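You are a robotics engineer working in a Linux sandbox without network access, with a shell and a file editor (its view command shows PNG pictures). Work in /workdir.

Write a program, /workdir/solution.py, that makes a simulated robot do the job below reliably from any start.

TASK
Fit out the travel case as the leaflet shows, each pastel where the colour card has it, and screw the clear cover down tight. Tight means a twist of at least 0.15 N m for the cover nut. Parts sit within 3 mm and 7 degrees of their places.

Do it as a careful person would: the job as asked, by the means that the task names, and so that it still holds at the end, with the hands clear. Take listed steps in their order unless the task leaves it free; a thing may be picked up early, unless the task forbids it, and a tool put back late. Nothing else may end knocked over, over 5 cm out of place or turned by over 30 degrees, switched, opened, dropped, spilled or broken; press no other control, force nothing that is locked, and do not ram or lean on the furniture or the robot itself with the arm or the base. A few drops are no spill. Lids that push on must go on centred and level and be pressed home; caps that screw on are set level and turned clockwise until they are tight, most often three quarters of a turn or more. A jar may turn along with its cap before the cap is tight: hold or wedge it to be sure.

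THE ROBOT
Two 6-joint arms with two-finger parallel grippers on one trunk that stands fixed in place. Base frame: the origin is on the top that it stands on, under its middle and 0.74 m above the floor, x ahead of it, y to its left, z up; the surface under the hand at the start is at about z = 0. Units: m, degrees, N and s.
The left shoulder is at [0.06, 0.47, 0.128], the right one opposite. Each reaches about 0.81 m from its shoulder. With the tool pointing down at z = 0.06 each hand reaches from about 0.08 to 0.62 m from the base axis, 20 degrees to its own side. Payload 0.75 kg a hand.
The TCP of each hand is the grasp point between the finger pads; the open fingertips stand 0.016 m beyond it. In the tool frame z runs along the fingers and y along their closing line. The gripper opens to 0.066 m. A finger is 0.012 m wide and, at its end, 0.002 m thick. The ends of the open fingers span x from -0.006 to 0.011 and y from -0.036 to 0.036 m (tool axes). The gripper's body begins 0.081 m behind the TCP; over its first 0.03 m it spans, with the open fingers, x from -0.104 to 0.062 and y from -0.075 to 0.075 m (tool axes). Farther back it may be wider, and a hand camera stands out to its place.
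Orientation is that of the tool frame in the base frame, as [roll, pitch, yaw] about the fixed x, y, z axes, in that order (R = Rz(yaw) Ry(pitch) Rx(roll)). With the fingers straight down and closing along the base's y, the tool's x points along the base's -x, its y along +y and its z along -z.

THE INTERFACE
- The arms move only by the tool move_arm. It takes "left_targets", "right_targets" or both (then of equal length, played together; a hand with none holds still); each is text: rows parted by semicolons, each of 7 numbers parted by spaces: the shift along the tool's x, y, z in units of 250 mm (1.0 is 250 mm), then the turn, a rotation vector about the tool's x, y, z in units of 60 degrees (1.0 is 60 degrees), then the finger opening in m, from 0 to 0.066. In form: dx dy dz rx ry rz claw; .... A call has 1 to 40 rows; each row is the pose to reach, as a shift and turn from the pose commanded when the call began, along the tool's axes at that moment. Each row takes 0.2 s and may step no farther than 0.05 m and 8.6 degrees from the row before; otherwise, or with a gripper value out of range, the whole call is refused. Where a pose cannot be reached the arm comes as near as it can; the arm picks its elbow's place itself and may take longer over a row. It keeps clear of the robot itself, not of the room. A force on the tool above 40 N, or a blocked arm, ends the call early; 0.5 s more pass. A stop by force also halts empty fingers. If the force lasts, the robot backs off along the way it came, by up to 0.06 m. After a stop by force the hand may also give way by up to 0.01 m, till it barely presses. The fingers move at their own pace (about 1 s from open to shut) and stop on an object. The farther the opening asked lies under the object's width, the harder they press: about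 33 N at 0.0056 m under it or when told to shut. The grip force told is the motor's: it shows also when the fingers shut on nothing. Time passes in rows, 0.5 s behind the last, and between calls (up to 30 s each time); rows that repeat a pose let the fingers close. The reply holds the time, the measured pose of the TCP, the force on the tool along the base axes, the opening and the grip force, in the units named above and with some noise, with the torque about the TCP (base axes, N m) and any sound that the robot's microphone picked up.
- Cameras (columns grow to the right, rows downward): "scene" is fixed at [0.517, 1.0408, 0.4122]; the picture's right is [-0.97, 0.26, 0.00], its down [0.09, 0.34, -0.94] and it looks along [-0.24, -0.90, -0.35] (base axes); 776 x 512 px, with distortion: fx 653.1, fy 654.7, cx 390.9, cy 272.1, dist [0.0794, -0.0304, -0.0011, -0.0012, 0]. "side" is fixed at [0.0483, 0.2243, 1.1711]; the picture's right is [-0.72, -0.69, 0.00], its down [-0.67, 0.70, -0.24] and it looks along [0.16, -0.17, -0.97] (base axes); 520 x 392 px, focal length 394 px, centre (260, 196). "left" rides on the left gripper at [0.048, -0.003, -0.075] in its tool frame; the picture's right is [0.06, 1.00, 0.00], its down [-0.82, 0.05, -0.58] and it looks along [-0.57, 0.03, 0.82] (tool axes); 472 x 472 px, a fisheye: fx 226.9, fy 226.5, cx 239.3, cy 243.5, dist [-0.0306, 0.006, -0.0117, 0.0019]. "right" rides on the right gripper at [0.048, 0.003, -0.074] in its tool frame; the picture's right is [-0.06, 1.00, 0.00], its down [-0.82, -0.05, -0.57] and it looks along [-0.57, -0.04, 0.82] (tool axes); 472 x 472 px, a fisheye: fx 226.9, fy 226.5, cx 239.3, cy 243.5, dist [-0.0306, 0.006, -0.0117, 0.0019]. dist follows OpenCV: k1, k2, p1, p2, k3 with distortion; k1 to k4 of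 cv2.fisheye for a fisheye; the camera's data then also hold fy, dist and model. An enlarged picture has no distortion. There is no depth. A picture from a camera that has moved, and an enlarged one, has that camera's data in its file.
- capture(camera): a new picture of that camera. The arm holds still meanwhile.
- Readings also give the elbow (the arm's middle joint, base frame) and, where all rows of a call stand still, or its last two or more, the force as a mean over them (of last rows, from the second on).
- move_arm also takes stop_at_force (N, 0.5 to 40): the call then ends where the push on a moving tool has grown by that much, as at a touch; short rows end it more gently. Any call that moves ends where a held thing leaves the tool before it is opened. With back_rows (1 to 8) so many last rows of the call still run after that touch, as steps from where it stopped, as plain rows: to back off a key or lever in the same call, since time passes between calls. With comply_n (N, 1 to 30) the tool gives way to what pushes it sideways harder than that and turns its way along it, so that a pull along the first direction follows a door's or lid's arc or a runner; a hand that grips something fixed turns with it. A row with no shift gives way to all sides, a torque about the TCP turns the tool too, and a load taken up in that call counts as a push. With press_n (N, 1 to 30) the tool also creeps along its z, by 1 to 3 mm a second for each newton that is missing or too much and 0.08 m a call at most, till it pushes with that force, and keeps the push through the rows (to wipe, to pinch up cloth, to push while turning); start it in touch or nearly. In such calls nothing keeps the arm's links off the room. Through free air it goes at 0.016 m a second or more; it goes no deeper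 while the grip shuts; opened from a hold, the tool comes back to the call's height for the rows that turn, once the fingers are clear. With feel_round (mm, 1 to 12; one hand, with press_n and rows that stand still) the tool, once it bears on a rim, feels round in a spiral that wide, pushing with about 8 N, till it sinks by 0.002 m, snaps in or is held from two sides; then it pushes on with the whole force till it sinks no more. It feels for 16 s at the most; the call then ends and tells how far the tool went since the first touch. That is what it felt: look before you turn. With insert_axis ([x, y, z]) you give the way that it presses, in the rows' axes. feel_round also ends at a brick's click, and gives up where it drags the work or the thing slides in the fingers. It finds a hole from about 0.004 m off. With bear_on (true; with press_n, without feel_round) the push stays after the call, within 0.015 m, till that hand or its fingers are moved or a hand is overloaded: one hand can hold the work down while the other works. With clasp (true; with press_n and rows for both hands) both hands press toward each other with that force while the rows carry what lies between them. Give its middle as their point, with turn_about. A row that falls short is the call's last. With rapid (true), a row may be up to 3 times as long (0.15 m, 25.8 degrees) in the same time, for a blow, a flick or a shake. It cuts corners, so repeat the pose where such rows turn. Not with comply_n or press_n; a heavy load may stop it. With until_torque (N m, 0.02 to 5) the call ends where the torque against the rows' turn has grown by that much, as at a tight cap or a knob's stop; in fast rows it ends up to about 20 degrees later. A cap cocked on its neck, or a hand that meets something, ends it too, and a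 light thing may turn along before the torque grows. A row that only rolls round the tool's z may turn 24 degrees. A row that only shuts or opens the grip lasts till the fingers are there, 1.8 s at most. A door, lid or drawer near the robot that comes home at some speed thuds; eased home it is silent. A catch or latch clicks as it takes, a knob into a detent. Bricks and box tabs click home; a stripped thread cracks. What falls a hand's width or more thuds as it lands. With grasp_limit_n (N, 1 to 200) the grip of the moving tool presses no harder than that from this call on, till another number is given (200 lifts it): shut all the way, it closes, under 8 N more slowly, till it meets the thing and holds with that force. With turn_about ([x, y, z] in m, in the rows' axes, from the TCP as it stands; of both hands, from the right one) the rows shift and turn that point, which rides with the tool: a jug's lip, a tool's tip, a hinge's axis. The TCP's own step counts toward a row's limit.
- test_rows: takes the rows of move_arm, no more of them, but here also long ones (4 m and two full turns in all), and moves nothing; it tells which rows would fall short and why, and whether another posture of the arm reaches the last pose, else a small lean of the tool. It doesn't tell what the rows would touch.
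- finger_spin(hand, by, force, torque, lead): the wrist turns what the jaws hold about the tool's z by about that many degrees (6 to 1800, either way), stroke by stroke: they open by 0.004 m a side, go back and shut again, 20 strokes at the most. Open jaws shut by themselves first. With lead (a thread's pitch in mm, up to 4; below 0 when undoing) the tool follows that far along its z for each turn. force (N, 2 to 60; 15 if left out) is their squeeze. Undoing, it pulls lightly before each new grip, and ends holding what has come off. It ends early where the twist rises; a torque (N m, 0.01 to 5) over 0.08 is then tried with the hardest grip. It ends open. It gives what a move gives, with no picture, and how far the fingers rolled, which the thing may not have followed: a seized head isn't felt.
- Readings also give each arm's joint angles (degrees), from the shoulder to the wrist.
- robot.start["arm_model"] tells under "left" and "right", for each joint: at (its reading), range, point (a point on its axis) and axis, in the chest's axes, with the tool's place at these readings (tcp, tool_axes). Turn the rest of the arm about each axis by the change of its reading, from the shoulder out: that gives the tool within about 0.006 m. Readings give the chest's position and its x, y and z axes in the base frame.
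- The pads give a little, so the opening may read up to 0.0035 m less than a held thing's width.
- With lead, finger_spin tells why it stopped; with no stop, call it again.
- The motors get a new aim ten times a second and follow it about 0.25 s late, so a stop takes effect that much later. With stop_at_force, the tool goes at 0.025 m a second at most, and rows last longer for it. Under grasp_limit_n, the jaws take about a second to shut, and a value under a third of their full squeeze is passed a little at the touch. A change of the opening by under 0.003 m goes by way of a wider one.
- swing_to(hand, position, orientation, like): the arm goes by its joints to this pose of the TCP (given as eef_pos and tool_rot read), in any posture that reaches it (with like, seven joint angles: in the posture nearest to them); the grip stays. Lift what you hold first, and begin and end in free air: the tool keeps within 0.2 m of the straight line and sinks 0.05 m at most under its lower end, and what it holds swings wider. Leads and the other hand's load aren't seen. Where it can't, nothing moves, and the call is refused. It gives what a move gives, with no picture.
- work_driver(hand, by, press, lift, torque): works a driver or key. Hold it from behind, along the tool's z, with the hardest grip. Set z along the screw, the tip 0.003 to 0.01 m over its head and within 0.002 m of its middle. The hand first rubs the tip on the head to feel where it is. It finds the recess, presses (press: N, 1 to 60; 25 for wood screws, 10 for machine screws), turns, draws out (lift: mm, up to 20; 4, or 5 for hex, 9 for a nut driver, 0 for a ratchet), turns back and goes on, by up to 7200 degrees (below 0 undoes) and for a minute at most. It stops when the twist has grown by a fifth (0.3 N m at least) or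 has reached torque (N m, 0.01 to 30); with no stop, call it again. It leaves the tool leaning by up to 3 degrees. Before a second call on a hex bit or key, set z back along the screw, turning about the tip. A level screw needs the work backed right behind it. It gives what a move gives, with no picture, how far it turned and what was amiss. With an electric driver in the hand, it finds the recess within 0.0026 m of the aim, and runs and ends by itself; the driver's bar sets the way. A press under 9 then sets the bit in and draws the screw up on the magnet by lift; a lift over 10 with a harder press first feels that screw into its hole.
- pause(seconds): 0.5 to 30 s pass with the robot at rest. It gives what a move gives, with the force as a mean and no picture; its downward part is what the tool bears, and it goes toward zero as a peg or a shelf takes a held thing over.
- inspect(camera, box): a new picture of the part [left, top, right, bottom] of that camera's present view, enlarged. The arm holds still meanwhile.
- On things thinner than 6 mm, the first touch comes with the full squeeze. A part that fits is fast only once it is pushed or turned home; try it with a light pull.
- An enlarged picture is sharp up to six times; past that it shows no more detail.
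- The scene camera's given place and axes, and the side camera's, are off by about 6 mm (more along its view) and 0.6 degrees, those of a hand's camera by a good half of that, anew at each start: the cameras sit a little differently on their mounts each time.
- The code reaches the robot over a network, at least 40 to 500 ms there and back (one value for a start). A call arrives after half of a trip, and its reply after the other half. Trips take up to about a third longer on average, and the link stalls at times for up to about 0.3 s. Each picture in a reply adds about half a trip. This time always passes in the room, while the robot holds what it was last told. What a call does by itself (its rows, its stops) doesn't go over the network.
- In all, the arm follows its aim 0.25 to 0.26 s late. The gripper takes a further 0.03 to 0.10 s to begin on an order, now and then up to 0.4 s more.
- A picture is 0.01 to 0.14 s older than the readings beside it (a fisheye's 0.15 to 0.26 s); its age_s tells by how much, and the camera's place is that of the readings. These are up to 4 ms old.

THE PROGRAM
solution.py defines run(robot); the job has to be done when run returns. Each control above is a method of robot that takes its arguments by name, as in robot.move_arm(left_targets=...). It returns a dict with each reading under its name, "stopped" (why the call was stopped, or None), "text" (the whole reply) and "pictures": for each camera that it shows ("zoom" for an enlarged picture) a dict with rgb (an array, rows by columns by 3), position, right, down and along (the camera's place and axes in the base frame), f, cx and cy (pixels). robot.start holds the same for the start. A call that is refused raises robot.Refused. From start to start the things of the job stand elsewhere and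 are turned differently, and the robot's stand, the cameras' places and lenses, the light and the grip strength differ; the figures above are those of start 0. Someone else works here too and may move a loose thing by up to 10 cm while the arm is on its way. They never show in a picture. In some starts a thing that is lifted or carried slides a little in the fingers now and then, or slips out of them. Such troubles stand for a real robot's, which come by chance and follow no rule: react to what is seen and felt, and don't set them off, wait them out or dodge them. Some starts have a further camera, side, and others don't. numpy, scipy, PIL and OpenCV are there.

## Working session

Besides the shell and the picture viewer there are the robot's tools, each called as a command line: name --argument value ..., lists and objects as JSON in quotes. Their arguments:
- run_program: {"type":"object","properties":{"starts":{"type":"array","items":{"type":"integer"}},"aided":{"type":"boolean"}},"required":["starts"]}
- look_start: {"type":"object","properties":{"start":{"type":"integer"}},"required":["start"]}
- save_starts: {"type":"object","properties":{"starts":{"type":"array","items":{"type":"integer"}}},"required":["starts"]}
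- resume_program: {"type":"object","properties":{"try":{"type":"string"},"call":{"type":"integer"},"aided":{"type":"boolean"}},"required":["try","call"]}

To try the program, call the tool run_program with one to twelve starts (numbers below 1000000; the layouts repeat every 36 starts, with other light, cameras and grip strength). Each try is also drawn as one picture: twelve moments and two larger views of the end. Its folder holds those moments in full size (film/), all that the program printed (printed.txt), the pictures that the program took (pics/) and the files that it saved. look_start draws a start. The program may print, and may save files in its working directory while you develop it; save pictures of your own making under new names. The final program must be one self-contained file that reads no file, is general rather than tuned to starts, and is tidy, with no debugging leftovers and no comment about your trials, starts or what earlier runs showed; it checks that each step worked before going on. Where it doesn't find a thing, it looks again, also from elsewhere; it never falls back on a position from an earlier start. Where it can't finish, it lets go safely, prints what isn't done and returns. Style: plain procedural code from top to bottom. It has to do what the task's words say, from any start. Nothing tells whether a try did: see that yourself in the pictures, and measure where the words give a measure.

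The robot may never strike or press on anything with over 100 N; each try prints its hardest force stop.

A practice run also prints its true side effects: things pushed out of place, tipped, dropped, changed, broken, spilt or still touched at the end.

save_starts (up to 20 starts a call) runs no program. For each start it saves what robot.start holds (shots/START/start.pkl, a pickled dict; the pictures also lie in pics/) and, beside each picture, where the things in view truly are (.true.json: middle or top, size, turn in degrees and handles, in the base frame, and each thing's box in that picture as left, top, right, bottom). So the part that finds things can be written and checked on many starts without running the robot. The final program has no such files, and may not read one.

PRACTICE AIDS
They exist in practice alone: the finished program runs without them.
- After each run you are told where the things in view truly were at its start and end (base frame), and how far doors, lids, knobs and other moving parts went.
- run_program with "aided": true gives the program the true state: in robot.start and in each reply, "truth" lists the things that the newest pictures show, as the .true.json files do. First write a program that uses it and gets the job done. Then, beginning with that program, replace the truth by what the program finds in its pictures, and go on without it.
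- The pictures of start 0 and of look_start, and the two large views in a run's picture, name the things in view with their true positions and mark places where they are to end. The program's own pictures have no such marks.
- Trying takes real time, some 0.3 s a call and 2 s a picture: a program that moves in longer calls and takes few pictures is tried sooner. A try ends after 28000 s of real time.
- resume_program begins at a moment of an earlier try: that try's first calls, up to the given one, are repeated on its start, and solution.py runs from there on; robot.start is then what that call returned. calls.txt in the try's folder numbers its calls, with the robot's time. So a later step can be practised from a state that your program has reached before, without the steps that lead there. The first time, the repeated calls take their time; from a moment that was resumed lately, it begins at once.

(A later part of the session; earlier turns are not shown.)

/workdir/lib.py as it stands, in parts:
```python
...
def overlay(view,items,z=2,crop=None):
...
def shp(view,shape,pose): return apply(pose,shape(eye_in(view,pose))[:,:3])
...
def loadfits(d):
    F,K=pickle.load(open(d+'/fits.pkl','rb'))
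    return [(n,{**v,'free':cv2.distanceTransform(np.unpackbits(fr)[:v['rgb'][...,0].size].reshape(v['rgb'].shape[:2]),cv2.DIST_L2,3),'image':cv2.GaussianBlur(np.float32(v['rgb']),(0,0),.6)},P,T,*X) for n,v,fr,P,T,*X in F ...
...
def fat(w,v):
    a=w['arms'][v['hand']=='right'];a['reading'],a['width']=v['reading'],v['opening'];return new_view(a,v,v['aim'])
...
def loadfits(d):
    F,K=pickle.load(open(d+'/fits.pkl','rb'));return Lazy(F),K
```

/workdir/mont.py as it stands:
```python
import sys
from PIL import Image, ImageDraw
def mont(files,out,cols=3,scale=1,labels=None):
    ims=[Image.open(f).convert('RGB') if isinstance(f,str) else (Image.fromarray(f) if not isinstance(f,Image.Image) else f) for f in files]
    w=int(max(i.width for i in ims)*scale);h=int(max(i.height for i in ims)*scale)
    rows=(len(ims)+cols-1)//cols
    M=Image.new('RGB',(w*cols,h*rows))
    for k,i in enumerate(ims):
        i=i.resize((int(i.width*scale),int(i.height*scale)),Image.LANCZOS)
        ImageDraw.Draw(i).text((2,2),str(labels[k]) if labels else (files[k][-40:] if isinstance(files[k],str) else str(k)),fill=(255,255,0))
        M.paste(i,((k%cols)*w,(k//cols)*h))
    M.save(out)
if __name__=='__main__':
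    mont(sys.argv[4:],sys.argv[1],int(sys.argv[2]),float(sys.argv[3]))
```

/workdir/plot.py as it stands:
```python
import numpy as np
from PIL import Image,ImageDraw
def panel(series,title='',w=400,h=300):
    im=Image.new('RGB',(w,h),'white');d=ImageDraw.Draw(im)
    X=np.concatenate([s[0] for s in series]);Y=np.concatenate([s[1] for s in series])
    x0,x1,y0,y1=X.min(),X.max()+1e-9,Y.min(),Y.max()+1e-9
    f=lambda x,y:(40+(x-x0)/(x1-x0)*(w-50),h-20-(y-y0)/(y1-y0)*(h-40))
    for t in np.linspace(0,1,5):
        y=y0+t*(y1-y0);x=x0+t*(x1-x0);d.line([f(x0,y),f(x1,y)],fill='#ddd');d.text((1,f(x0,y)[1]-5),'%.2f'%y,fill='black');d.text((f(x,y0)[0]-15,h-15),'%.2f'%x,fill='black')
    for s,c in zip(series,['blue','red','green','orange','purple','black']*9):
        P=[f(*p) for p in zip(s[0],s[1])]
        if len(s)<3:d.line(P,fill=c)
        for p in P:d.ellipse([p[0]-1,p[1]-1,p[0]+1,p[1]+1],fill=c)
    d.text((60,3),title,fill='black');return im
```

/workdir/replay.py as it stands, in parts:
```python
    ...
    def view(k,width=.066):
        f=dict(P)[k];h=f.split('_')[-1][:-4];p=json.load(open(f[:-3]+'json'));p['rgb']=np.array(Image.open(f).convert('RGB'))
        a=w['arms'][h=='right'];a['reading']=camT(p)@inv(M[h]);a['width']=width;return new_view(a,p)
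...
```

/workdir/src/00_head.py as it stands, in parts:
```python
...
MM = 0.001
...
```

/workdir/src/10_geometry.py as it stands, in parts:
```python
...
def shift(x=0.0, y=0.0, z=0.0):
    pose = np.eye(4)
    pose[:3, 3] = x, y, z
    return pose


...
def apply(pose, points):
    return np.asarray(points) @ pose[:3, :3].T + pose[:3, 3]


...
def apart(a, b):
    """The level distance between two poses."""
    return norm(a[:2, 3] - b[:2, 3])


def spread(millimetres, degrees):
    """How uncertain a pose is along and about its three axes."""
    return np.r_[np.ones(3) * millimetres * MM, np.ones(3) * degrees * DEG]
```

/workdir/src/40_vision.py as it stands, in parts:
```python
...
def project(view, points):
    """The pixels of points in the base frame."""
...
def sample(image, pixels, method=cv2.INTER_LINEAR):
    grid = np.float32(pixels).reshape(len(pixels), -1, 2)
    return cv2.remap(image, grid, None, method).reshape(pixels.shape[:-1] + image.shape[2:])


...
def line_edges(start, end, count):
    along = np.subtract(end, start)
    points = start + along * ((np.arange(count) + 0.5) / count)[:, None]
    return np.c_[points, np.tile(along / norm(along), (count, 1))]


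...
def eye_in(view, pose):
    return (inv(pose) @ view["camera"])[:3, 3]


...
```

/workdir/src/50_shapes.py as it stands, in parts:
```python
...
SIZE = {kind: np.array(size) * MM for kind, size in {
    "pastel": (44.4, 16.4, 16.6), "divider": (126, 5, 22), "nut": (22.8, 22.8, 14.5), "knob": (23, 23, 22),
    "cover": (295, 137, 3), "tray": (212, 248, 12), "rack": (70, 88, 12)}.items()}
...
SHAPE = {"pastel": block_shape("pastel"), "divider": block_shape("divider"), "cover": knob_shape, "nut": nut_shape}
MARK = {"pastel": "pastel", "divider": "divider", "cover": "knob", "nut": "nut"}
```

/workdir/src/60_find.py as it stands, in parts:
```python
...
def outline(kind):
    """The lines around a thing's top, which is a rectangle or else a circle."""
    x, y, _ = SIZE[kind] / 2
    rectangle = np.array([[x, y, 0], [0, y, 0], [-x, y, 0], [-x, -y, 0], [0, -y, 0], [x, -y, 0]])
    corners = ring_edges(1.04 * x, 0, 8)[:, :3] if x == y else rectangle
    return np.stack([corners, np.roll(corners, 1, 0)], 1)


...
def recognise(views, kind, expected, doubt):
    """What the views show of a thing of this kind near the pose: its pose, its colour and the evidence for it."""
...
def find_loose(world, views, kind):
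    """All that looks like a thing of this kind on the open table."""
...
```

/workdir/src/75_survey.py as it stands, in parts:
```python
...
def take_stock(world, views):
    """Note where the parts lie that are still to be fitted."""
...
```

```bash
cd /workdir && cat > t39.py <<'E'
from lib import *
F,K=loadfits('runs/038_start78');ims=[]
for i in (118,121,124,119,120,123):
    n,v,P,Q,*X=F[i];print(i,Q[:3,3]*1e3,v['tool'][:3,3]*1e3);ims.append(overlay(v,[P],3,(Q[:3,3],600)))
cv2.imwrite('v/a.png',np.vstack([np.hstack(ims[k:k+3]) for k in (0,3)])[...,::-1])
w,V=K['stock'][2];V=[fat(w,v) for v in V];take_stock(w,V)
for t in w['loose']: print(t['kind'],t['pose'][:3,3]*1e3,t.get('colour'),t.get('evidence'))
for t in find_loose(w,V,'pastel'): print(t['pose'][:3,3]*1e3,t.get('colour'),round(t.get('evidence'),2))
print(w['tray'])
E
python3 t39.py
```

```text
118 [ 255.14 -397.93    3.08] [ 254.53 -395.49   73.45]
121 [ 254.96 -397.57    3.43] [ 255.2  -395.48   74.22]
124 [ 266.05 -399.05    3.38] [ 266.14 -398.5    73.87]
119 [-49.65 632.16  -0.36] [  90.2  -131.42  199.72]
120 [-62.32 635.09   0.31] [  90.2  -131.42  199.72]
123 [-49.51 632.66  -0.14] [  90.7  -131.46  200.58]
cover [262.76 300.2    0.6 ] [0.53 0.41 0.34] 1.7022236585617065
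nut [235.21 111.35   0.02] [0.77 0.62 0.22] 1.6750127077102661
pastel [ 380.53 -243.51    3.85] [1.1  1.21 1.36] 1.2211251258850098
nut [501.15 -73.63   0.41] [0.61 0.46 0.16] 1.5180346965789795
pastel [ 254.57 -398.09    3.48] [0.27 0.26 0.26] 0.9531691074371338
pastel [ 370.69 -305.6     4.77] [0.73 0.75 0.86] 0.8947033882141113
[ 380.53 -243.51    3.85] [1.1  1.21 1.36] 1.22
[ 254.57 -398.09    3.48] [0.27 0.26 0.26] 0.95
[ 370.69 -305.6     4.77] [0.73 0.75 0.86] 0.89
[-49.65 632.16  -0.36] [1.73 1.7  1.67] 0.57
[ 280.83 -398.53    3.77] [0.73 0.71 0.7 ] 0.54
[[ 1.    0.04  0.    0.36]
 [-0.04  1.    0.   -0.32]
 [ 0.    0.    1.    0.  ]
 [ 0.    0.    0.    1.  ]]
```

View /workdir/v/a.png

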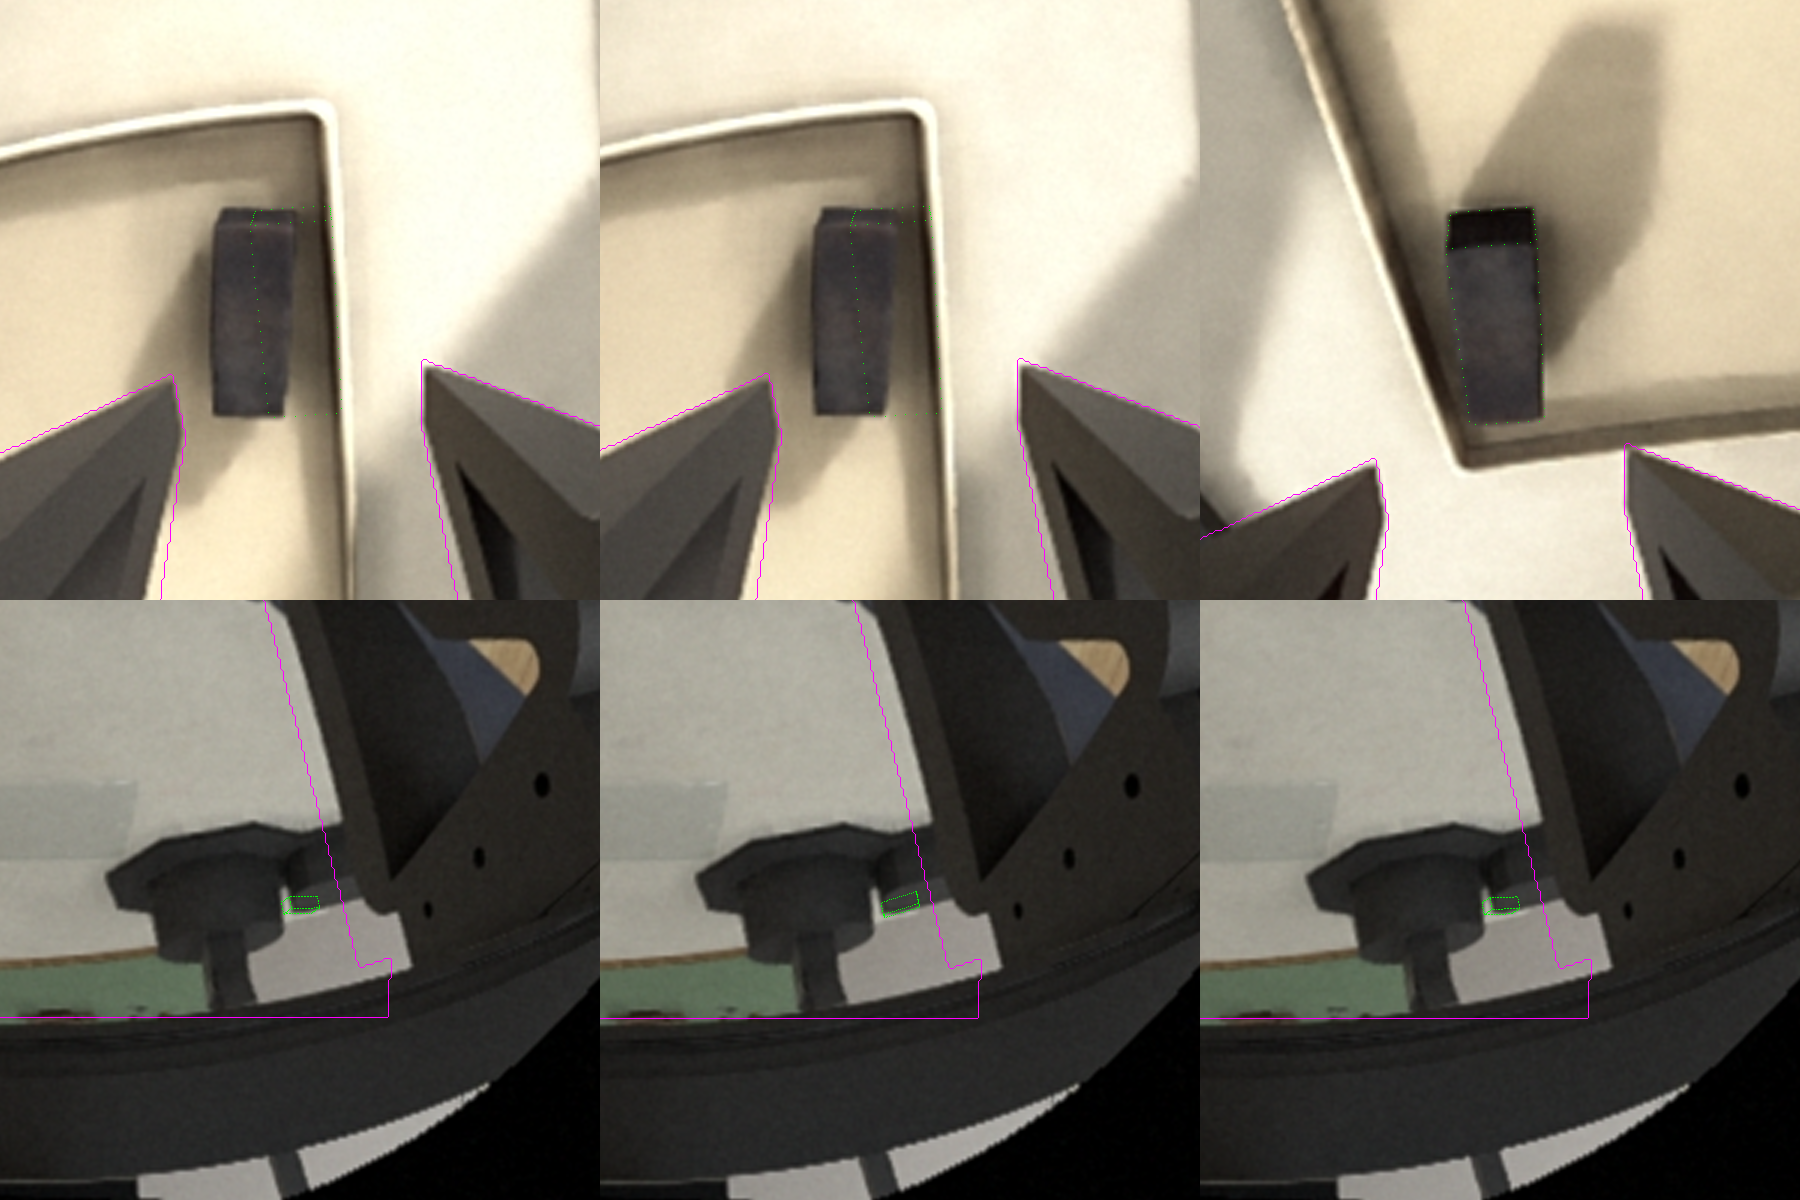

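```bash
cd /workdir && cat > t40.py <<'E'
from lib import *
import gc
out=[]
ds=sorted(glob.glob('runs/02[4569]_*')+glob.glob('runs/03[38]_*'))[int(sys.argv[1])::2]
for d in ds:
    try: F,K=loadfits(d)
    except Exception: continue
    del K;gc.collect()
    for i in range(len(F)):
        k=F.F[i][0]
        if k in SHAPE and norm(eye_in(F.F[i][1],F.F[i][4]))<.19 and len(F.F[i])>5:
            n,v,P,Q,E=F[i];db=spread([4,4,.7],[.3,.3,3 if k=='divider' else 8])
            H=[recognise([v],k,E@shift(x,y),db) for x,y in ((0,0),(0,-.009),(0,.009),(.009,0),(-.009,0))];DBG.clear()
            ev=np.array([h['evidence'] for h in H]);dd=np.array([apart(h['pose'],H[0]['pose']) for h in H])
            alt=np.where(dd>.0025,ev,-1);j=alt.argmax();im=None
            if alt[j]>max(ev[0]-.1,.5):
                im=overlay(v,[shp(v,SHAPE[k],H[0]['pose']),shp(v,SHAPE[k],H[j]['pose'])],2,(Q[:3,3],300));cv2.putText(im,f'{d[5:]} {ev[0]:.2f} {alt[j]:.2f}',(3,15),0,.5,(0,0,255))
            out.append((d,i,k,ev,dd,im))
pickle.dump(out,open(f'v/mh{sys.argv[1]}.pkl','wb'))
E
export OMP_NUM_THREADS=1; (timeout 560 python3 t40.py 0 &  timeout 560 python3 t40.py 1; wait); python3 - <<'E'
from lib import *
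O=pickle.load(open('v/mh0.pkl','rb'))+pickle.load(open('v/mh1.pkl','rb'));print(len(O))
ims=[o[5] for o in O if o[5] is not None]
for o in O:
    if o[5] is not None: print(o[0],o[1],o[2],o[3],o[4]*1e3)
ims+=[ims[0]*0]*(-len(ims)%5)
cv2.imwrite('v/a.png',np.vstack([np.hstack(ims[k:k+5]) for k in range(0,len(ims),5)])[...,::-1])
for k in SHAPE: print(k,np.sort([o[3][0] for o in O if o[2]==k])[:40])
E
```

```text
1358
runs/024_start14 17 divider [1.13 0.87 0.86 1.03 1.  ] [ 0.    5.96  5.33  4.16 11.41]
runs/024_start14 26 divider [1.09 0.77 0.9  1.01 0.96] [ 0.    5.19  5.22  3.12 12.47]
runs/024_start14 35 divider [1.07 0.79 0.91 1.07 0.99] [ 0.    5.25  7.61  0.03 16.52]
runs/024_start14 70 divider [1.1  0.74 0.89 0.99 1.01] [0.   5.25 6.45 4.96 9.45]
runs/024_start18 16 divider [1.17 0.76 0.82 1.08 1.05] [ 0.    6.16  5.29  4.66 11.15]
runs/024_start18 59 divider [1.05 0.78 0.88 0.93 0.99] [0.   5.38 5.16 8.25 9.51]
runs/024_start18 93 divider [1.09 0.85 0.91 0.99 1.  ] [0.   5.86 5.13 7.35 9.09]
runs/024_start18 102 divider [1.05 0.71 0.86 1.05 0.98] [0.   6.67 5.28 0.03 6.99]
runs/024_start18 176 pastel [0.92 0.86 0.79 0.92 0.95] [0.   4.02 6.55 0.09 6.28]
runs/024_start24 25 divider [1.14 1.04 1.01 1.14 1.14] [0.   5.17 5.38 0.04 0.04]
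runs/024_start24 181 pastel [0.8  0.56 0.49 0.78 0.78] [0.   4.92 4.59 4.27 5.29]
runs/024_start3 42 divider [1.11 0.89 0.94 1.1  1.07] [ 0.    6.46  5.3   0.05 11.77]
runs/024_start3 77 divider [1.15 1.15 1.09 1.06 1.15] [0.   5.28 5.12 8.03 0.03]
runs/024_start3 86 divider [1.14 0.91 0.87 1.14 1.06] [ 0.    6.05  5.04  0.03 12.59]
runs/024_start3 156 divider [1.13 0.89 1.06 1.01 1.04] [ 0.    6.83  5.37  9.52 16.69]
runs/024_start5 49 divider [1.21 0.86 0.92 1.04 1.11] [ 0.    5.78  5.19 13.4   6.72]
runs/024_start5 114 divider [1.04 0.78 1.   1.01 1.  ] [0.   7.38 7.29 4.98 8.86]
runs/024_start5 149 divider [1.1  0.76 0.9  0.99 1.05] [ 0.    5.29  8.79 11.21  8.11]
runs/024_start5 184 divider [1.08 0.89 1.09 0.95 0.97] [ 0.    5.45  5.85 15.6   8.41]
runs/024_start5 219 divider [1.12 0.89 1.03 0.97 1.  ] [ 0.    5.85  7.41 11.64  9.34]
runs/024_start5 253 divider [1.01 0.76 0.91 0.89 0.97] [ 0.    5.15  5.28 14.58  9.71]
runs/024_start5 256 divider [1.08 0.69 0.94 0.98 1.01] [ 0.    5.25  5.38 11.39  6.97]
runs/024_start5 291 divider [1.05 0.89 1.07 0.96 0.95] [ 0.    5.67  6.2  12.98  7.47]
runs/024_start5 326 divider [1.06 0.73 0.89 0.99 0.99] [0.   5.72 7.51 8.84 6.81]
runs/025_start15 25 divider [1.13 0.99 1.03 1.13 1.05] [0.   5.28 5.1  0.03 5.19]
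runs/025_start2 14 divider [1.14 0.92 0.97 1.15 1.05] [0.   5.44 6.57 0.06 7.46]
runs/025_start2 23 divider [1.07 0.78 0.9  0.99 0.99] [ 0.    5.48  5.34  6.06 13.01]
runs/025_start2 32 divider [1.03 0.77 0.87 1.02 1.03] [0.   5.92 5.66 4.72 9.26]
runs/025_start3 16 divider [1.2  0.77 0.95 1.2  1.12] [ 0.    5.51  5.36  0.03 12.05]
runs/025_start3 25 divider [1.14 0.91 0.94 1.14 1.05] [0.   5.33 5.09 0.1  7.12]
runs/025_start3 50 divider [1.11 0.83 0.9  1.12 1.01] [ 0.    5.4   7.77  0.04 16.79]
runs/025_start32 34 divider [1.03 0.68 0.78 0.89 0.94] [ 0.    5.03  7.83  8.53 15.19]
runs/025_start5 23 divider [1.01 0.77 1.07 1.08 1.  ] [0.   8.37 5.01 7.59 0.2 ]
runs/025_start5 60 pastel [1.2  1.24 0.88 1.1  1.11] [0.   0.03 4.71 4.41 4.41]
runs/026_start11 25 divider [0.98 0.78 0.91 0.89 0.88] [ 0.    4.88  6.52  8.11 11.97]
runs/026_start20 15 divider [1.03 0.65 0.94 0.94 0.94] [ 0.    5.78  7.52 13.21 11.39]
runs/026_start20 24 divider [1.08 0.76 0.89 1.08 1.04] [0.   7.27 5.93 0.04 9.82]
runs/026_start20 33 divider [1.08 0.75 0.82 0.99 0.96] [0.   4.97 5.3  6.12 4.81]
runs/026_start22 20 divider [1.04 0.86 0.84 1.06 0.95] [ 0.    5.94  5.17  1.93 13.49]
runs/026_start22 29 divider [1.03 0.96 0.9  1.03 0.89] [ 0.    5.86  4.9   0.07 10.99]
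runs/026_start22 38 divider [1.01 0.81 1.02 1.03 1.02] [ 0.    5.68 10.41  0.41 12.67]
runs/026_start22 78 pastel [0.92 0.92 0.69 0.91 0.71] [ 0.    5.51  3.18  0.05 10.93]
runs/026_start22 95 pastel [0.74 0.61 0.68 0.74 0.75] [0.   4.65 0.44 0.06 5.9 ]
runs/026_start22 130 pastel [1.03 0.8  0.72 0.85 1.06] [0.   4.6  4.2  3.06 3.1 ]
runs/026_start25 16 divider [0.92 0.74 0.75 0.91 0.85] [ 0.    5.13  7.66  0.03 11.3 ]
runs/026_start25 25 divider [0.78 0.72 0.83 0.79 0.75] [0.   7.94 6.98 0.02 8.96]
runs/026_start25 34 divider [0.96 0.74 0.84 0.97 0.92] [ 0.    4.92  5.41  0.04 14.19]
runs/026_start25 54 pastel [1.14 0.77 0.85 0.97 1.08] [ 0.    3.66  3.75 13.77  2.87]
runs/026_start25 61 pastel [1.22 0.82 0.72 1.14 1.07] [0.   4.82 0.73 2.94 2.82]
runs/026_start25 88 pastel [0.95 0.61 0.64 0.87 0.83] [0.   3.18 4.08 2.83 3.07]
runs/026_start25 130 pastel [0.89 0.6  0.56 0.91 0.82] [0.   5.57 3.68 0.1  7.93]
runs/026_start30 44 divider [1.09 0.77 0.8  1.08 0.99] [0.   5.44 5.68 0.03 5.06]
runs/026_start35 16 divider [1.16 0.9  1.06 1.16 1.04] [ 0.    6.27  5.47  0.03 12.97]
runs/026_start35 25 divider [1.07 1.01 1.07 1.06 0.98] [ 0.    5.22  5.29  0.04 12.1 ]
runs/026_start35 61 pastel [1.13 0.71 0.82 1.05 0.95] [0.   3.53 5.96 2.9  2.78]
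runs/029_start36 16 divider [1.17 0.86 0.89 1.05 1.08] [ 0.    5.83  5.27  6.75 16.38]
runs/029_start36 34 divider [1.11 0.75 0.99 0.96 1.09] [ 0.    5.5   8.   13.54  2.6 ]
runs/029_start38 24 divider [1.11 0.75 1.   1.02 0.95] [ 0.    5.17  5.52  5.35 12.32]
runs/029_start38 33 divider [1.13 0.74 0.84 1.04 1.02] [0.   5.34 5.35 7.88 7.56]
runs/029_start38 93 pastel [0.99 0.83 0.94 0.84 0.83] [0.   5.03 2.75 3.28 2.81]
runs/029_start40 26 divider [1.13 0.8  0.91 1.01 1.05] [0.   6.84 5.1  7.77 6.72]
runs/029_start40 35 divider [1.13 0.76 0.96 1.14 1.09] [0.   5.8  6.15 0.06 9.02]
runs/029_start40 78 pastel [1.02 0.64 0.74 0.99 1.04] [0.   4.96 3.66 7.01 6.99]
runs/029_start40 133 pastel [1.09 0.77 0.78 0.83 1.01] [0.   5.48 6.21 2.43 2.73]
runs/029_start42 36 divider [1.09 0.73 0.92 1.02 0.99] [ 0.    5.3   5.39  4.8  10.13]
runs/029_start42 98 pastel [1.15 0.88 1.22 0.97 1.1 ] [0.   4.72 0.01 4.83 5.34]
runs/029_start44 25 divider [1.15 0.92 1.07 1.15 0.94] [ 0.    5.31  5.07  0.03 18.1 ]
runs/029_start48 17 divider [1.16 0.8  0.87 1.15 1.06] [ 0.    7.28  5.68  0.15 15.49]
runs/029_start48 114 pastel [1.19 0.97 0.98 0.94 1.12] [0.   4.36 3.67 8.85 3.39]
runs/029_start48 130 pastel [1.01 0.76 0.6  0.76 0.93] [0.   4.42 4.29 3.77 4.28]
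runs/033_start50 15 divider [0.92 0.77 0.86 0.92 0.89] [0.   4.97 7.41 0.33 9.98]
runs/033_start50 24 divider [0.82 0.75 0.86 0.82 0.8 ] [0.   4.91 7.25 0.55 8.34]
runs/033_start50 37 divider [0.89 0.76 0.81 0.88 0.82] [ 0.    5.18  6.29  0.06 11.63]
runs/033_start50 99 pastel [0.79 0.47 0.6  0.7  0.71] [0.   3.26 0.74 5.52 2.76]
runs/033_start52 16 divider [1.15 0.97 0.99 1.08 1.15] [0.   5.91 5.4  7.66 0.03]
runs/033_start52 25 divider [1.06 0.98 0.92 0.99 1.04] [ 0.    5.15  5.73 14.22  0.11]
runs/033_start52 42 divider [1.11 1.06 0.96 1.03 1.04] [0.   5.79 5.5  6.79 6.87]
runs/033_start52 72 pastel [1.2  0.93 0.77 1.23 1.12] [0.   4.99 4.96 0.03 2.66]
runs/033_start54 16 divider [1.12 0.83 0.94 1.05 1.07] [ 0.    6.47  6.75  9.5  13.78]
runs/033_start62 17 divider [1.19 0.84 0.85 1.04 1.09] [ 0.    5.87  5.04 12.1  13.09]
runs/033_start62 26 divider [1.14 0.97 1.06 1.09 1.16] [0.   5.52 5.08 4.22 0.04]
runs/033_start62 90 pastel [0.84 0.74 0.82 0.77 0.84] [0.   4.64 5.15 8.29 0.1 ]
runs/033_start62 99 pastel [0.78 0.66 0.8  0.88 0.78] [0.   5.36 4.9  8.21 0.12]
runs/033_start64 26 divider [1.08 1.   1.07 1.08 0.99] [ 0.    5.22  5.17  0.03 13.32]
runs/033_start68 15 divider [1.16 0.82 0.91 1.03 1.06] [ 0.    5.99  5.37  8.23 11.15]
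runs/033_start68 24 divider [1.06 0.78 0.84 0.93 0.99] [ 0.    5.93  5.37 10.68  9.91]
runs/033_start68 33 divider [1.1  0.81 0.78 1.1  1.01] [ 0.    5.36  5.31  0.02 12.52]
runs/038_start47 28 divider [0.89 0.79 0.79 0.82 0.79] [ 0.    4.86  5.35  8.69 11.03]
runs/038_start47 37 divider [1.   0.78 0.83 0.87 0.94] [ 0.    5.45  5.37  8.58 12.56]
runs/038_start47 95 pastel [0.93 0.58 0.72 0.86 0.92] [0.   4.68 4.2  3.44 3.52]
runs/038_start47 134 pastel [1.03 0.7  0.88 0.81 0.96] [0.   5.31 4.36 3.18 3.49]
runs/038_start56 14 divider [1.09 0.78 0.91 1.04 0.99] [ 0.    6.39  7.62  4.24 13.95]
runs/038_start56 23 divider [0.83 0.79 0.94 0.85 0.82] [ 0.    4.59  5.28  0.26 10.1 ]
runs/038_start65 24 divider [0.94 0.7  0.85 0.95 0.87] [ 0.    6.68  7.33  0.04 11.96]
runs/038_start78 15 divider [0.9  0.81 0.75 0.86 0.9 ] [ 0.    7.66  5.35 13.11 10.94]
runs/038_start78 41 divider [0.96 0.76 0.83 0.92 0.93] [ 0.    5.45  5.87  2.94 10.68]
runs/038_start78 118 pastel [0.93 1.08 0.71 0.88 0.86] [ 0.   10.12 16.55  4.36  7.17]
runs/038_start78 121 pastel [0.99 1.04 0.69 0.85 0.86] [ 0.    9.95 16.59  4.97 10.08]
runs/038_start78 131 pastel [0.94 0.61 0.76 0.93 0.95] [0.   4.23 4.34 3.32 2.9 ]
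runs/038_start81 17 divider [1.15 0.95 1.06 1.08 0.99] [0.   5.32 5.19 4.23 8.98]
runs/038_start81 26 divider [1.05 1.05 1.02 0.98 0.9 ] [ 0.    5.28  5.17  6.94 10.28]
runs/038_start81 62 pastel [1.05 0.79 0.89 0.86 1.03] [0.   5.89 2.26 1.83 4.71]
runs/038_start81 85 pastel [0.94 0.7  0.69 0.89 0.91] [0.   3.96 4.82 3.92 4.96]
runs/038_start84 17 divider [1.07 0.76 0.83 1.05 1.03] [ 0.    5.57  6.2   0.05 10.32]
runs/038_start84 26 divider [1.08 0.89 0.81 1.07 1.02] [0.   5.54 5.02 0.03 8.11]
runs/038_start84 51 divider [1.09 0.88 0.91 1.09 1.03] [ 0.    5.34  4.99  0.46 11.24]
runs/038_start84 64 pastel [1.17 0.74 0.65 1.14 1.04] [0.   5.87 9.06 3.39 5.57]
runs/038_start84 80 pastel [1.16 0.73 0.76 1.06 1.  ] [0.   8.82 7.18 6.89 2.14]
runs/038_start84 147 pastel [0.89 0.91 0.72 0.76 0.76] [0.   3.98 3.45 4.03 4.39]
runs/024_start15 37 divider [1.15 0.99 1.08 1.15 1.08] [0.   5.85 5.2  0.03 8.92]
runs/024_start15 140 pastel [1.09 0.8  0.76 1.24 0.99] [0.   4.88 5.56 5.48 4.09]
runs/024_start15 169 pastel [0.75 0.47 0.53 0.72 0.54] [ 0.   11.09  4.56  6.54  9.7 ]
runs/024_start2 14 divider [1.12 0.85 0.78 1.06 0.94] [ 0.    6.19  5.35  9.58 13.67]
runs/024_start2 23 divider [1.07 0.79 0.9  1.   0.96] [ 0.    5.44  5.44  5.71 10.35]
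runs/024_start2 56 divider [1.09 0.73 0.9  1.   0.93] [ 0.    5.84  5.24  9.24 13.85]
runs/024_start2 89 divider [1.06 0.82 0.91 1.   0.96] [ 0.    5.44  5.56  8.34 10.31]
runs/024_start2 98 divider [1.09 0.76 0.85 1.1  1.06] [ 0.    5.95  6.47  0.12 11.82]
runs/024_start2 131 divider [1.15 0.73 0.87 1.09 1.  ] [ 0.    5.41  5.28  6.56 11.63]
runs/024_start2 178 pastel [0.61 0.71 0.58 0.48 0.44] [ 0.   12.87  9.72 10.06  4.71]
runs/024_start27 16 divider [1.11 0.84 0.88 1.   1.02] [ 0.    6.5   7.54  6.96 10.94]
runs/024_start27 64 divider [1.07 0.77 0.94 0.97 0.99] [ 0.    5.63  5.21 13.47 18.11]
runs/024_start27 141 pastel [0.61 0.61 0.5  0.59 0.63] [ 0.   12.7  13.26 13.46  0.14]
runs/024_start4 17 divider [1.15 0.91 1.02 1.07 1.15] [ 0.    5.38  6.07 12.34  0.03]
runs/024_start4 26 divider [1.12 0.91 1.09 0.99 1.09] [ 0.    5.35  5.14 10.59  0.46]
runs/024_start4 55 divider [1.11 1.04 1.03 0.99 0.98] [ 0.    5.87  5.25 10.26 13.52]
runs/024_start4 80 divider [1.09 0.98 1.04 1.05 1.09] [0.   7.55 5.47 5.18 0.03]
runs/024_start4 112 divider [1.1  1.02 1.02 1.11 0.97] [ 0.    7.59  7.68  0.64 15.61]
runs/024_start4 139 divider [1.13 1.04 0.96 1.05 1.08] [0.   5.31 7.25 5.08 8.8 ]
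runs/024_start4 165 divider [1.16 1.03 1.   1.1  1.14] [0.   5.13 7.15 3.22 9.42]
runs/024_start4 191 divider [1.16 1.03 1.   1.08 1.11] [ 0.    5.18  6.15  1.82 10.99]
runs/024_start4 218 divider [1.14 1.02 0.93 1.03 1.08] [ 0.    5.05  7.39 10.56 10.19]
runs/024_start4 243 divider [1.1  1.04 0.92 0.99 1.07] [ 0.    5.02  6.22  8.93 10.94]
runs/024_start4 268 divider [1.18 1.07 1.04 1.03 1.1 ] [ 0.    5.21  5.85  8.05 11.44]
runs/024_start4 295 divider [1.13 1.06 0.87 1.03 1.11] [ 0.    5.01  6.55  8.09 10.65]
runs/024_start4 320 divider [1.12 1.02 0.94 1.02 1.11] [ 0.    5.02  6.66  8.62 10.45]
runs/024_start8 15 divider [1.11 0.74 0.9  1.11 1.03] [ 0.    5.3   5.48  0.03 11.31]
runs/024_start8 84 divider [1.15 0.77 0.99 1.06 1.12] [0.   5.78 5.5  5.83 7.64]
runs/024_start8 110 divider [1.11 0.76 0.92 1.11 1.02] [ 0.    4.98  5.46  0.03 14.38]
runs/024_start8 138 divider [1.11 0.73 0.79 1.11 1.01] [ 0.    5.37  5.31  0.03 11.13]
runs/024_start8 165 divider [1.09 0.75 0.8  1.1  1.01] [ 0.    6.38  5.7  10.53  8.56]
runs/024_start8 167 divider [1.08 0.75 0.94 1.11 1.01] [ 0.    8.09  7.96 10.84  9.2 ]
runs/024_start8 169 divider [0.98 0.75 0.85 1.03 0.92] [ 0.   10.41  6.26 10.12  8.43]
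runs/024_start8 172 divider [1.05 0.7  0.82 1.05 0.97] [ 0.    6.05  8.57  0.27 18.57]
runs/024_start8 175 divider [1.07 0.78 0.88 1.11 1.02] [ 0.   13.24  9.69 12.59  4.96]
runs/024_start8 177 divider [1.05 0.72 0.83 1.09 1.01] [ 0.    7.57  6.22 10.21  5.21]
runs/025_start18 16 divider [1.1  0.64 0.81 0.96 1.04] [0.   5.86 5.34 8.41 9.78]
runs/025_start18 25 divider [0.91 0.76 0.86 0.85 0.87] [ 0.    5.58  5.49  5.24 10.87]
runs/025_start18 38 divider [1.05 0.76 0.77 1.07 0.95] [0.   5.44 5.37 0.61 8.57]
runs/025_start18 72 pastel [1.19 0.55 0.94 1.11 0.95] [ 0.   16.77  5.7   4.05  4.05]
runs/025_start27 25 divider [0.95 0.77 0.9  0.84 0.83] [ 0.    5.48  5.38 15.67 13.93]
runs/025_start27 34 divider [1.11 0.78 0.96 1.05 1.03] [0.   5.97 4.99 9.04 7.14]
runs/025_start31 24 divider [1.04 0.75 0.87 0.96 0.93] [ 0.    6.28  5.26 10.19  9.02]
runs/025_start31 43 divider [0.98 0.74 0.86 0.83 0.9 ] [ 0.    5.06  5.49  6.54 10.63]
runs/025_start4 17 divider [1.17 0.94 1.05 1.1  1.18] [0.   5.81 5.31 6.59 0.02]
runs/025_start4 26 divider [1.11 0.99 1.05 1.04 1.09] [ 0.    5.41  5.28 10.53  0.7 ]
runs/025_start4 35 divider [1.1  0.8  0.94 1.02 1.09] [0.   5.25 7.38 9.58 8.71]
runs/025_start4 51 pastel [0.58 0.58 0.57 0.51 0.6 ] [ 0.    0.07  8.82 13.07  6.06]
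runs/025_start8 15 divider [1.01 0.76 0.82 0.93 0.86] [ 0.    4.98  5.86  8.73 15.86]
runs/025_start8 26 divider [0.85 0.76 0.64 0.86 0.79] [ 0.    6.69  6.47  0.04 15.07]
runs/025_start8 35 divider [1.04 0.72 0.78 0.89 0.95] [ 0.    5.09  8.06 10.7  12.15]
runs/026_start19 25 divider [1.02 1.05 1.04 1.04 1.03] [0.   6.52 8.21 7.12 0.33]
runs/026_start19 34 divider [1.12 1.08 1.   1.12 0.97] [ 0.    5.26  5.32  0.04 11.42]
runs/026_start19 79 pastel [1.09 0.74 0.38 1.   0.98] [ 0.    4.9  16.71  2.9   2.99]
runs/026_start19 130 pastel [1.11 0.59 0.6  1.08 0.66] [ 0.    5.23  9.62  4.92 11.76]
runs/026_start21 26 divider [1.09 0.76 0.93 1.1  1.  ] [ 0.    5.89  4.95  0.21 12.76]
runs/026_start21 35 divider [1.18 0.87 0.88 1.17 1.1 ] [ 0.    5.46  5.08  0.07 10.12]
runs/026_start23 34 divider [1.19 0.8  1.01 1.01 1.11] [0.   5.4  5.37 9.48 8.03]
runs/026_start29 24 divider [1.15 0.83 0.9  1.05 1.06] [0.   5.6  5.23 5.19 7.33]
runs/026_start29 142 pastel [0.88 0.62 0.77 0.79 0.86] [0.   6.01 4.82 7.09 3.62]
runs/026_start33 91 pastel [0.85 0.61 0.74 0.79 0.65] [ 0.    3.87  4.71  4.9  15.21]
runs/026_start9 24 divider [1.15 1.   1.05 1.15 1.02] [0.   5.31 5.38 0.04 6.51]
runs/026_start9 125 pastel [0.91 0.61 0.55 0.87 0.79] [0.   4.13 4.07 5.1  3.3 ]
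runs/029_start37 35 divider [1.07 0.75 0.8  1.07 1.  ] [ 0.    5.22  5.42  0.03 11.75]
runs/029_start37 44 divider [0.99 0.8  0.81 0.99 0.96] [0.   5.49 6.   0.03 9.72]
runs/029_start37 60 pastel [0.71 0.51 0.71 0.78 0.76] [ 0.   11.98  5.34 10.57  0.15]
runs/029_start37 62 pastel [0.81 0.62 0.84 0.65 0.84] [ 0.   10.12  6.86  2.96  5.08]
runs/029_start37 65 pastel [0.78 0.82 0.7  0.75 0.81] [0.   4.63 4.12 8.89 1.26]
runs/029_start37 70 pastel [0.86 0.61 0.78 0.74 0.82] [ 0.    3.76 16.48  8.71  0.17]
runs/029_start37 102 pastel [0.92 0.62 0.66 0.91 0.75] [ 0.    6.55  4.59  3.63 10.84]
runs/029_start37 104 pastel [0.83 0.58 0.62 0.7  0.78] [ 0.    4.74 12.87  5.74  3.33]
runs/029_start37 111 pastel [1.05 0.83 0.95 0.96 0.86] [0.   3.06 0.11 7.61 6.16]
runs/029_start37 125 pastel [1.   0.75 0.95 1.02 0.84] [0.   4.47 0.16 9.69 2.47]
runs/029_start37 148 pastel [0.86 0.59 0.53 0.73 0.81] [0.   7.55 3.45 7.17 6.41]
runs/029_start41 14 divider [1.15 0.8  0.9  1.15 1.07] [ 0.    5.88  5.55  0.03 11.78]
runs/029_start41 31 divider [0.92 0.79 0.93 0.94 0.85] [ 0.    5.03  8.86  0.03 12.16]
runs/029_start41 40 divider [1.18 0.84 1.07 1.16 1.11] [0.   5.47 5.03 0.07 6.27]
runs/029_start41 49 pastel [1.13 0.72 0.86 1.17 1.01] [0.   4.73 6.   4.12 5.79]
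runs/029_start41 96 pastel [1.   0.79 0.96 0.75 0.91] [0.   4.7  0.02 4.71 5.2 ]
runs/029_start41 128 pastel [1.11 0.66 0.81 1.11 1.05] [0.   4.59 3.98 0.11 4.48]
runs/029_start41 148 pastel [0.87 0.49 0.65 0.87 0.81] [0.   4.86 3.53 0.08 6.65]
runs/029_start43 24 divider [1.02 0.75 0.81 0.95 0.96] [ 0.    8.05  6.05  9.81 13.35]
runs/029_start46 34 divider [1.12 0.84 1.04 1.12 1.03] [0.   5.16 5.6  0.05 6.23]
runs/029_start46 43 divider [1.14 0.71 0.94 1.14 1.06] [0.   6.89 5.26 0.03 6.43]
runs/029_start46 129 pastel [1.07 0.79 0.63 0.93 0.97] [0.   5.3  6.72 1.7  2.87]
runs/029_start46 136 pastel [0.83 0.5  0.55 0.76 0.85] [0.   3.84 4.42 4.93 2.97]
runs/033_start51 25 divider [1.08 0.81 0.86 1.08 1.01] [ 0.    6.38  5.61  0.03 12.84]
runs/033_start51 34 divider [1.06 0.83 0.9  1.09 0.97] [ 0.    5.29  5.29  0.1  15.94]
runs/033_start51 121 pastel [0.91 0.56 0.85 0.73 0.81] [0.   5.1  5.13 2.93 8.27]
runs/033_start51 128 pastel [0.86 0.73 0.4  0.73 0.78] [ 0.    1.96 16.25  2.39  7.08]
runs/033_start53 34 divider [1.15 0.77 1.01 1.01 1.1 ] [0.   5.4  5.01 6.43 9.75]
runs/033_start53 86 pastel [1.03 0.7  0.74 0.96 0.86] [0.   4.57 4.75 5.48 5.03]
runs/033_start53 116 pastel [1.19 0.87 0.91 1.14 1.13] [0.   4.3  4.61 5.34 5.02]
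runs/033_start53 123 pastel [0.98 0.87 0.83 0.83 0.93] [0.   5.92 4.67 4.9  5.34]
runs/033_start53 130 pastel [0.85 0.67 0.6  0.67 0.79] [0.   4.78 6.35 8.01 8.87]
runs/033_start60 52 pastel [1.1  0.78 0.8  1.01 0.86] [0.   1.46 5.36 4.04 6.14]
runs/033_start60 132 pastel [0.9  0.52 0.29 0.72 0.85] [0.   3.81 6.43 2.96 4.36]
runs/033_start63 15 divider [1.08 0.85 0.85 0.97 0.98] [ 0.    6.05  5.27  4.8  10.33]
runs/033_start63 24 divider [1.04 0.73 0.85 0.83 1.  ] [ 0.    6.56  5.32 13.63 13.98]
runs/033_start63 33 divider [0.99 0.75 1.03 0.89 0.95] [0.   6.21 5.04 6.59 4.4 ]
runs/033_start63 88 pastel [0.89 0.81 0.69 0.89 0.92] [0.   5.28 4.96 2.94 3.28]
runs/033_start67 25 divider [1.15 0.95 1.05 1.04 1.14] [0.   6.5  5.23 4.11 0.09]
runs/033_start70 16 divider [1.13 0.65 0.81 0.96 1.05] [0.   5.91 5.42 8.39 5.94]
runs/033_start70 49 pastel [1.12 1.09 0.71 1.12 1.05] [0.   0.1  2.1  0.05 3.49]
runs/033_start70 67 pastel [1.17 0.81 0.59 1.11 0.91] [0.   1.16 8.3  2.96 7.8 ]
runs/033_start70 83 pastel [0.81 0.75 0.74 0.91 0.86] [0.   4.03 5.18 9.7  0.31]
runs/033_start70 90 pastel [1.05 0.66 0.74 1.03 0.82] [0.   1.53 4.19 2.93 2.75]
runs/033_start70 127 pastel [1.03 0.76 0.9  0.99 0.79] [0.   4.21 5.15 4.68 4.56]
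runs/033_start70 134 pastel [0.83 0.74 0.73 0.75 0.93] [0.   5.44 4.25 3.71 4.93]
runs/038_start55 17 divider [1.15 0.8  0.96 1.05 0.99] [ 0.    5.49  5.12  3.09 12.5 ]
runs/038_start55 26 divider [1.17 0.9  0.99 1.17 1.18] [0.   5.53 6.95 0.05 7.28]
runs/038_start55 62 pastel [0.41 0.52 0.46 0.39 0.57] [ 0.   13.65  8.58  0.08 18.36]
runs/038_start61 15 divider [1.15 0.96 1.01 1.15 1.13] [0.   5.44 6.78 0.05 5.9 ]
runs/038_start61 24 divider [1.07 1.08 1.   1.07 1.02] [0.   9.16 5.91 0.05 8.35]
runs/038_start61 33 divider [1.1  0.99 0.97 1.08 1.04] [0.   5.37 5.14 0.24 7.58]
runs/038_start61 56 pastel [1.07 0.83 0.85 0.81 1.12] [ 0.    4.72  3.46 13.72  2.75]
runs/038_start61 79 pastel [0.99 0.71 0.78 0.82 0.93] [ 0.    4.1  10.76  2.56 15.07]
runs/038_start61 81 pastel [1.15 0.9  0.76 0.79 1.07] [ 0.    4.62  3.99 14.73  2.94]
runs/038_start61 104 pastel [1.1  0.65 0.79 0.93 1.01] [0.   4.83 5.84 6.43 7.  ]
runs/038_start69 24 divider [0.89 0.71 0.92 0.85 0.83] [ 0.    4.89  5.34  5.63 15.72]
runs/038_start69 33 divider [0.97 0.7  0.75 0.83 0.87] [ 0.    5.28  6.69  7.34 13.  ]
runs/038_start69 124 pastel [1.11 0.75 0.79 1.02 0.74] [0.   5.19 6.08 5.35 4.55]
runs/038_start79 34 divider [1.11 0.86 1.05 1.11 1.02] [ 0.    5.69  5.04  0.04 11.7 ]
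runs/038_start79 72 pastel [1.2  0.75 1.19 1.19 1.13] [0.   3.19 0.02 0.05 3.01]
runs/038_start79 130 pastel [0.94 0.75 0.94 0.95 0.82] [0.   1.78 5.11 0.05 5.47]
runs/038_start82 27 divider [0.92 0.98 0.77 0.89 0.84] [0.   6.86 5.24 1.57 6.16]
runs/038_start82 36 divider [0.98 0.75 0.87 0.93 0.94] [0.   6.83 5.14 1.39 3.9 ]
runs/038_start82 135 pastel [0.98 0.78 0.69 0.89 0.79] [0.   4.83 6.34 3.76 3.28]
runs/038_start82 142 pastel [0.88 0.74 0.46 0.81 0.69] [ 0.   16.46  5.23  5.32  4.85]
runs/038_start85 25 divider [1.13 0.83 0.9  1.13 1.05] [0.   5.25 5.81 0.04 8.02]
runs/038_start85 42 divider [1.05 0.73 0.82 1.06 1.  ] [0.   5.49 6.13 0.03 6.91]
runs/038_start85 69 pastel [1.16 0.92 0.85 0.94 1.09] [0.   5.36 7.04 4.35 5.56]
runs/038_start85 133 pastel [0.96 0.77 0.79 0.89 0.8 ] [0.   3.57 4.05 4.96 4.33]
runs/038_start85 159 nut [0.97 0.88 1.01 0.74 0.79] [0.   8.78 0.03 8.39 8.78]
pastel [0.   0.04 0.05 0.06 0.06 0.08 0.1  0.11 0.12 0.14 0.16 0.21 0.31 0.35 0.37 0.41 0.44 0.47 0.58 0.61 0.61 0.71 0.74 0.75 0.78 0.78 0.79 0.79 0.8  0.8  0.81 0.81 0.83 0.83 0.83 0.84 0.85 0.85 0.85
 0.86]
divider [0.78 0.82 0.83 0.85 0.89 0.89 0.89 0.9  0.91 0.92 0.92 0.92 0.92 0.94 0.94 0.95 0.96 0.96 0.96 0.97 0.98 0.98 0.98 0.98 0.99 0.99 0.99 1.   1.01 1.01 1.01 1.01 1.01 1.02 1.02 1.03 1.03 1.03 1.03
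 1.03]
cover [0.84 0.84 0.84 0.85 0.85 0.86 0.86 0.86 0.86 0.86 0.86 0.87 0.87 0.88 0.88 0.89 0.9  0.9  0.9  0.91 0.91 0.92 0.92 0.92 0.92 0.93 0.93 0.93 0.93 0.94 0.95 0.96 0.96 0.96 0.96 0.96 0.97 0.97 0.98
 0.98]
nut [0.97 0.98 1.01 1.02 1.02 1.03 1.03 1.03 1.05 1.05 1.06 1.06 1.07 1.07 1.07 1.07 1.08 1.08 1.08 1.08 1.1  1.1  1.11 1.11 1.11 1.11 1.11 1.11 1.11 1.12 1.12 1.12 1.12 1.12 1.12 1.12 1.12 1.13 1.14
 1.14]
```

View /workdir/v/a.png

```text
read_image /workdir/v/a.png failed: ret.returncode=1, ret.stderr=b'convert: the picture is 1500x14700 pixels; each side may be at most 4096\n'
```

```bash
cd /workdir && cat > t40.py <<'E'
from lib import *
import gc
out=[]
def standing_out(view, kind, pose):
    size = SIZE[MARK[kind]]
    points = np.concatenate([line_edges(*line, 8)[:, :3] for line in outline(MARK[kind])]) + size * [0, 0, 1]
    inner, outer = (np.log(sample(view["image"], project(view, apply(pose, points * (1 + [gap, gap, 0] / size)))) + 10) for gap in (-3 * MM, 3 * MM))
    within, beyond = (norm(colours - np.median(inner, 0), axis=1) for colours in (inner, outer))
    return np.mean((beyond - within) / (beyond + within + 0.05))
ds=sorted(glob.glob('runs/02[4569]_*')+glob.glob('runs/03[38]_*'))[int(sys.argv[1])::2]
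for d in ds:
    try: F,K=loadfits(d)
    except Exception: continue
    del K;gc.collect()
    for i in range(len(F)):
        k=F.F[i][0]
        if k in SHAPE and norm(eye_in(F.F[i][1],F.F[i][4]))<.19 and len(F.F[i])>5 and not(k=='divider' and '024' in d):
            n,v,P,Q,E=F[i];db=spread([4,4,.7],[.3,.3,3 if k=='divider' else 8])
            H=[recognise([v],k,E@shift(x,y),db) for x,y in ((0,0),(0,-.008),(0,.008),(.008,0),(-.008,0))];DBG.clear()
            ev=np.array([h['evidence'] for h in H]);dd=np.array([apart(h['pose'],H[0]['pose']) for h in H]);so=np.array([standing_out(v,k,h['pose']) for h in H])
            sc=ev+so;alt=np.where(dd>.002,sc,-9);j=alt.argmax();im=None
            if alt[j]>sc[0] and ev[j]>.5 or so[0]<.25 and ev[0]>.5 and k!='divider':
                im=overlay(v,[shp(v,SHAPE[k],H[0]['pose']),shp(v,SHAPE[k],H[j]['pose'])],2,(Q[:3,3],240));cv2.putText(im,f'{d[5:8]}_{d[14:]} {ev[0]:.2f} {so[0]:.2f}|{ev[j]:.2f} {so[j]:.2f}',(3,15),0,.45,(0,0,255))
            out.append((d,i,k,ev,dd,im,so))
pickle.dump(out,open(f'v/mh{sys.argv[1]}.pkl','wb'))
E
export OMP_NUM_THREADS=1; (timeout 560 python3 t40.py 0 &  timeout 560 python3 t40.py 1; wait); cat > t41.py <<'E'
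from lib import *
O=pickle.load(open('v/mh0.pkl','rb'))+pickle.load(open('v/mh1.pkl','rb'));print(len(O))
ims=[o[5] for o in O if o[5] is not None];print(len(ims));ims=ims[:42]
ims+=[ims[0]*0]*(-len(ims)%7)
cv2.imwrite('v/a.png',np.vstack([np.hstack(ims[k:k+7]) for k in range(0,len(ims),7)])[...,::-1])
for k in SHAPE:
    X=[o for o in O if o[2]==k and o[3][0]>.55]
    print(k,'so',np.percentile([o[6][0] for o in X],[0,1,5,50]),'margin',np.percentile([(o[3]+o[6])[0]-np.where(o[4]>.002,o[3]+o[6],0).max() for o in X],[0,1,5,50]))
print(np.array([(o[3]+o[6]).max() for o in O if o[3][0]<.55]))
E
python3 t41.py
```

```text
1291
10
pastel so [0.03 0.31 0.53 0.74] margin [-0.46  0.13  0.24  0.49]
divider so [0.42 0.53 0.6  0.73] margin [-0.13  0.01  0.11  0.27]
cover so [0.54 0.54 0.59 0.76] margin [0.38 0.49 0.69 1.65]
nut so [0.47 0.49 0.53 0.79] margin [0.7  0.84 0.9  1.35]
[0.49 0.25 0.41 0.25 0.34 1.   0.61 0.35 0.19 0.18 0.25 0.3  0.48 0.11 0.32 0.23 0.8  0.  ]
```

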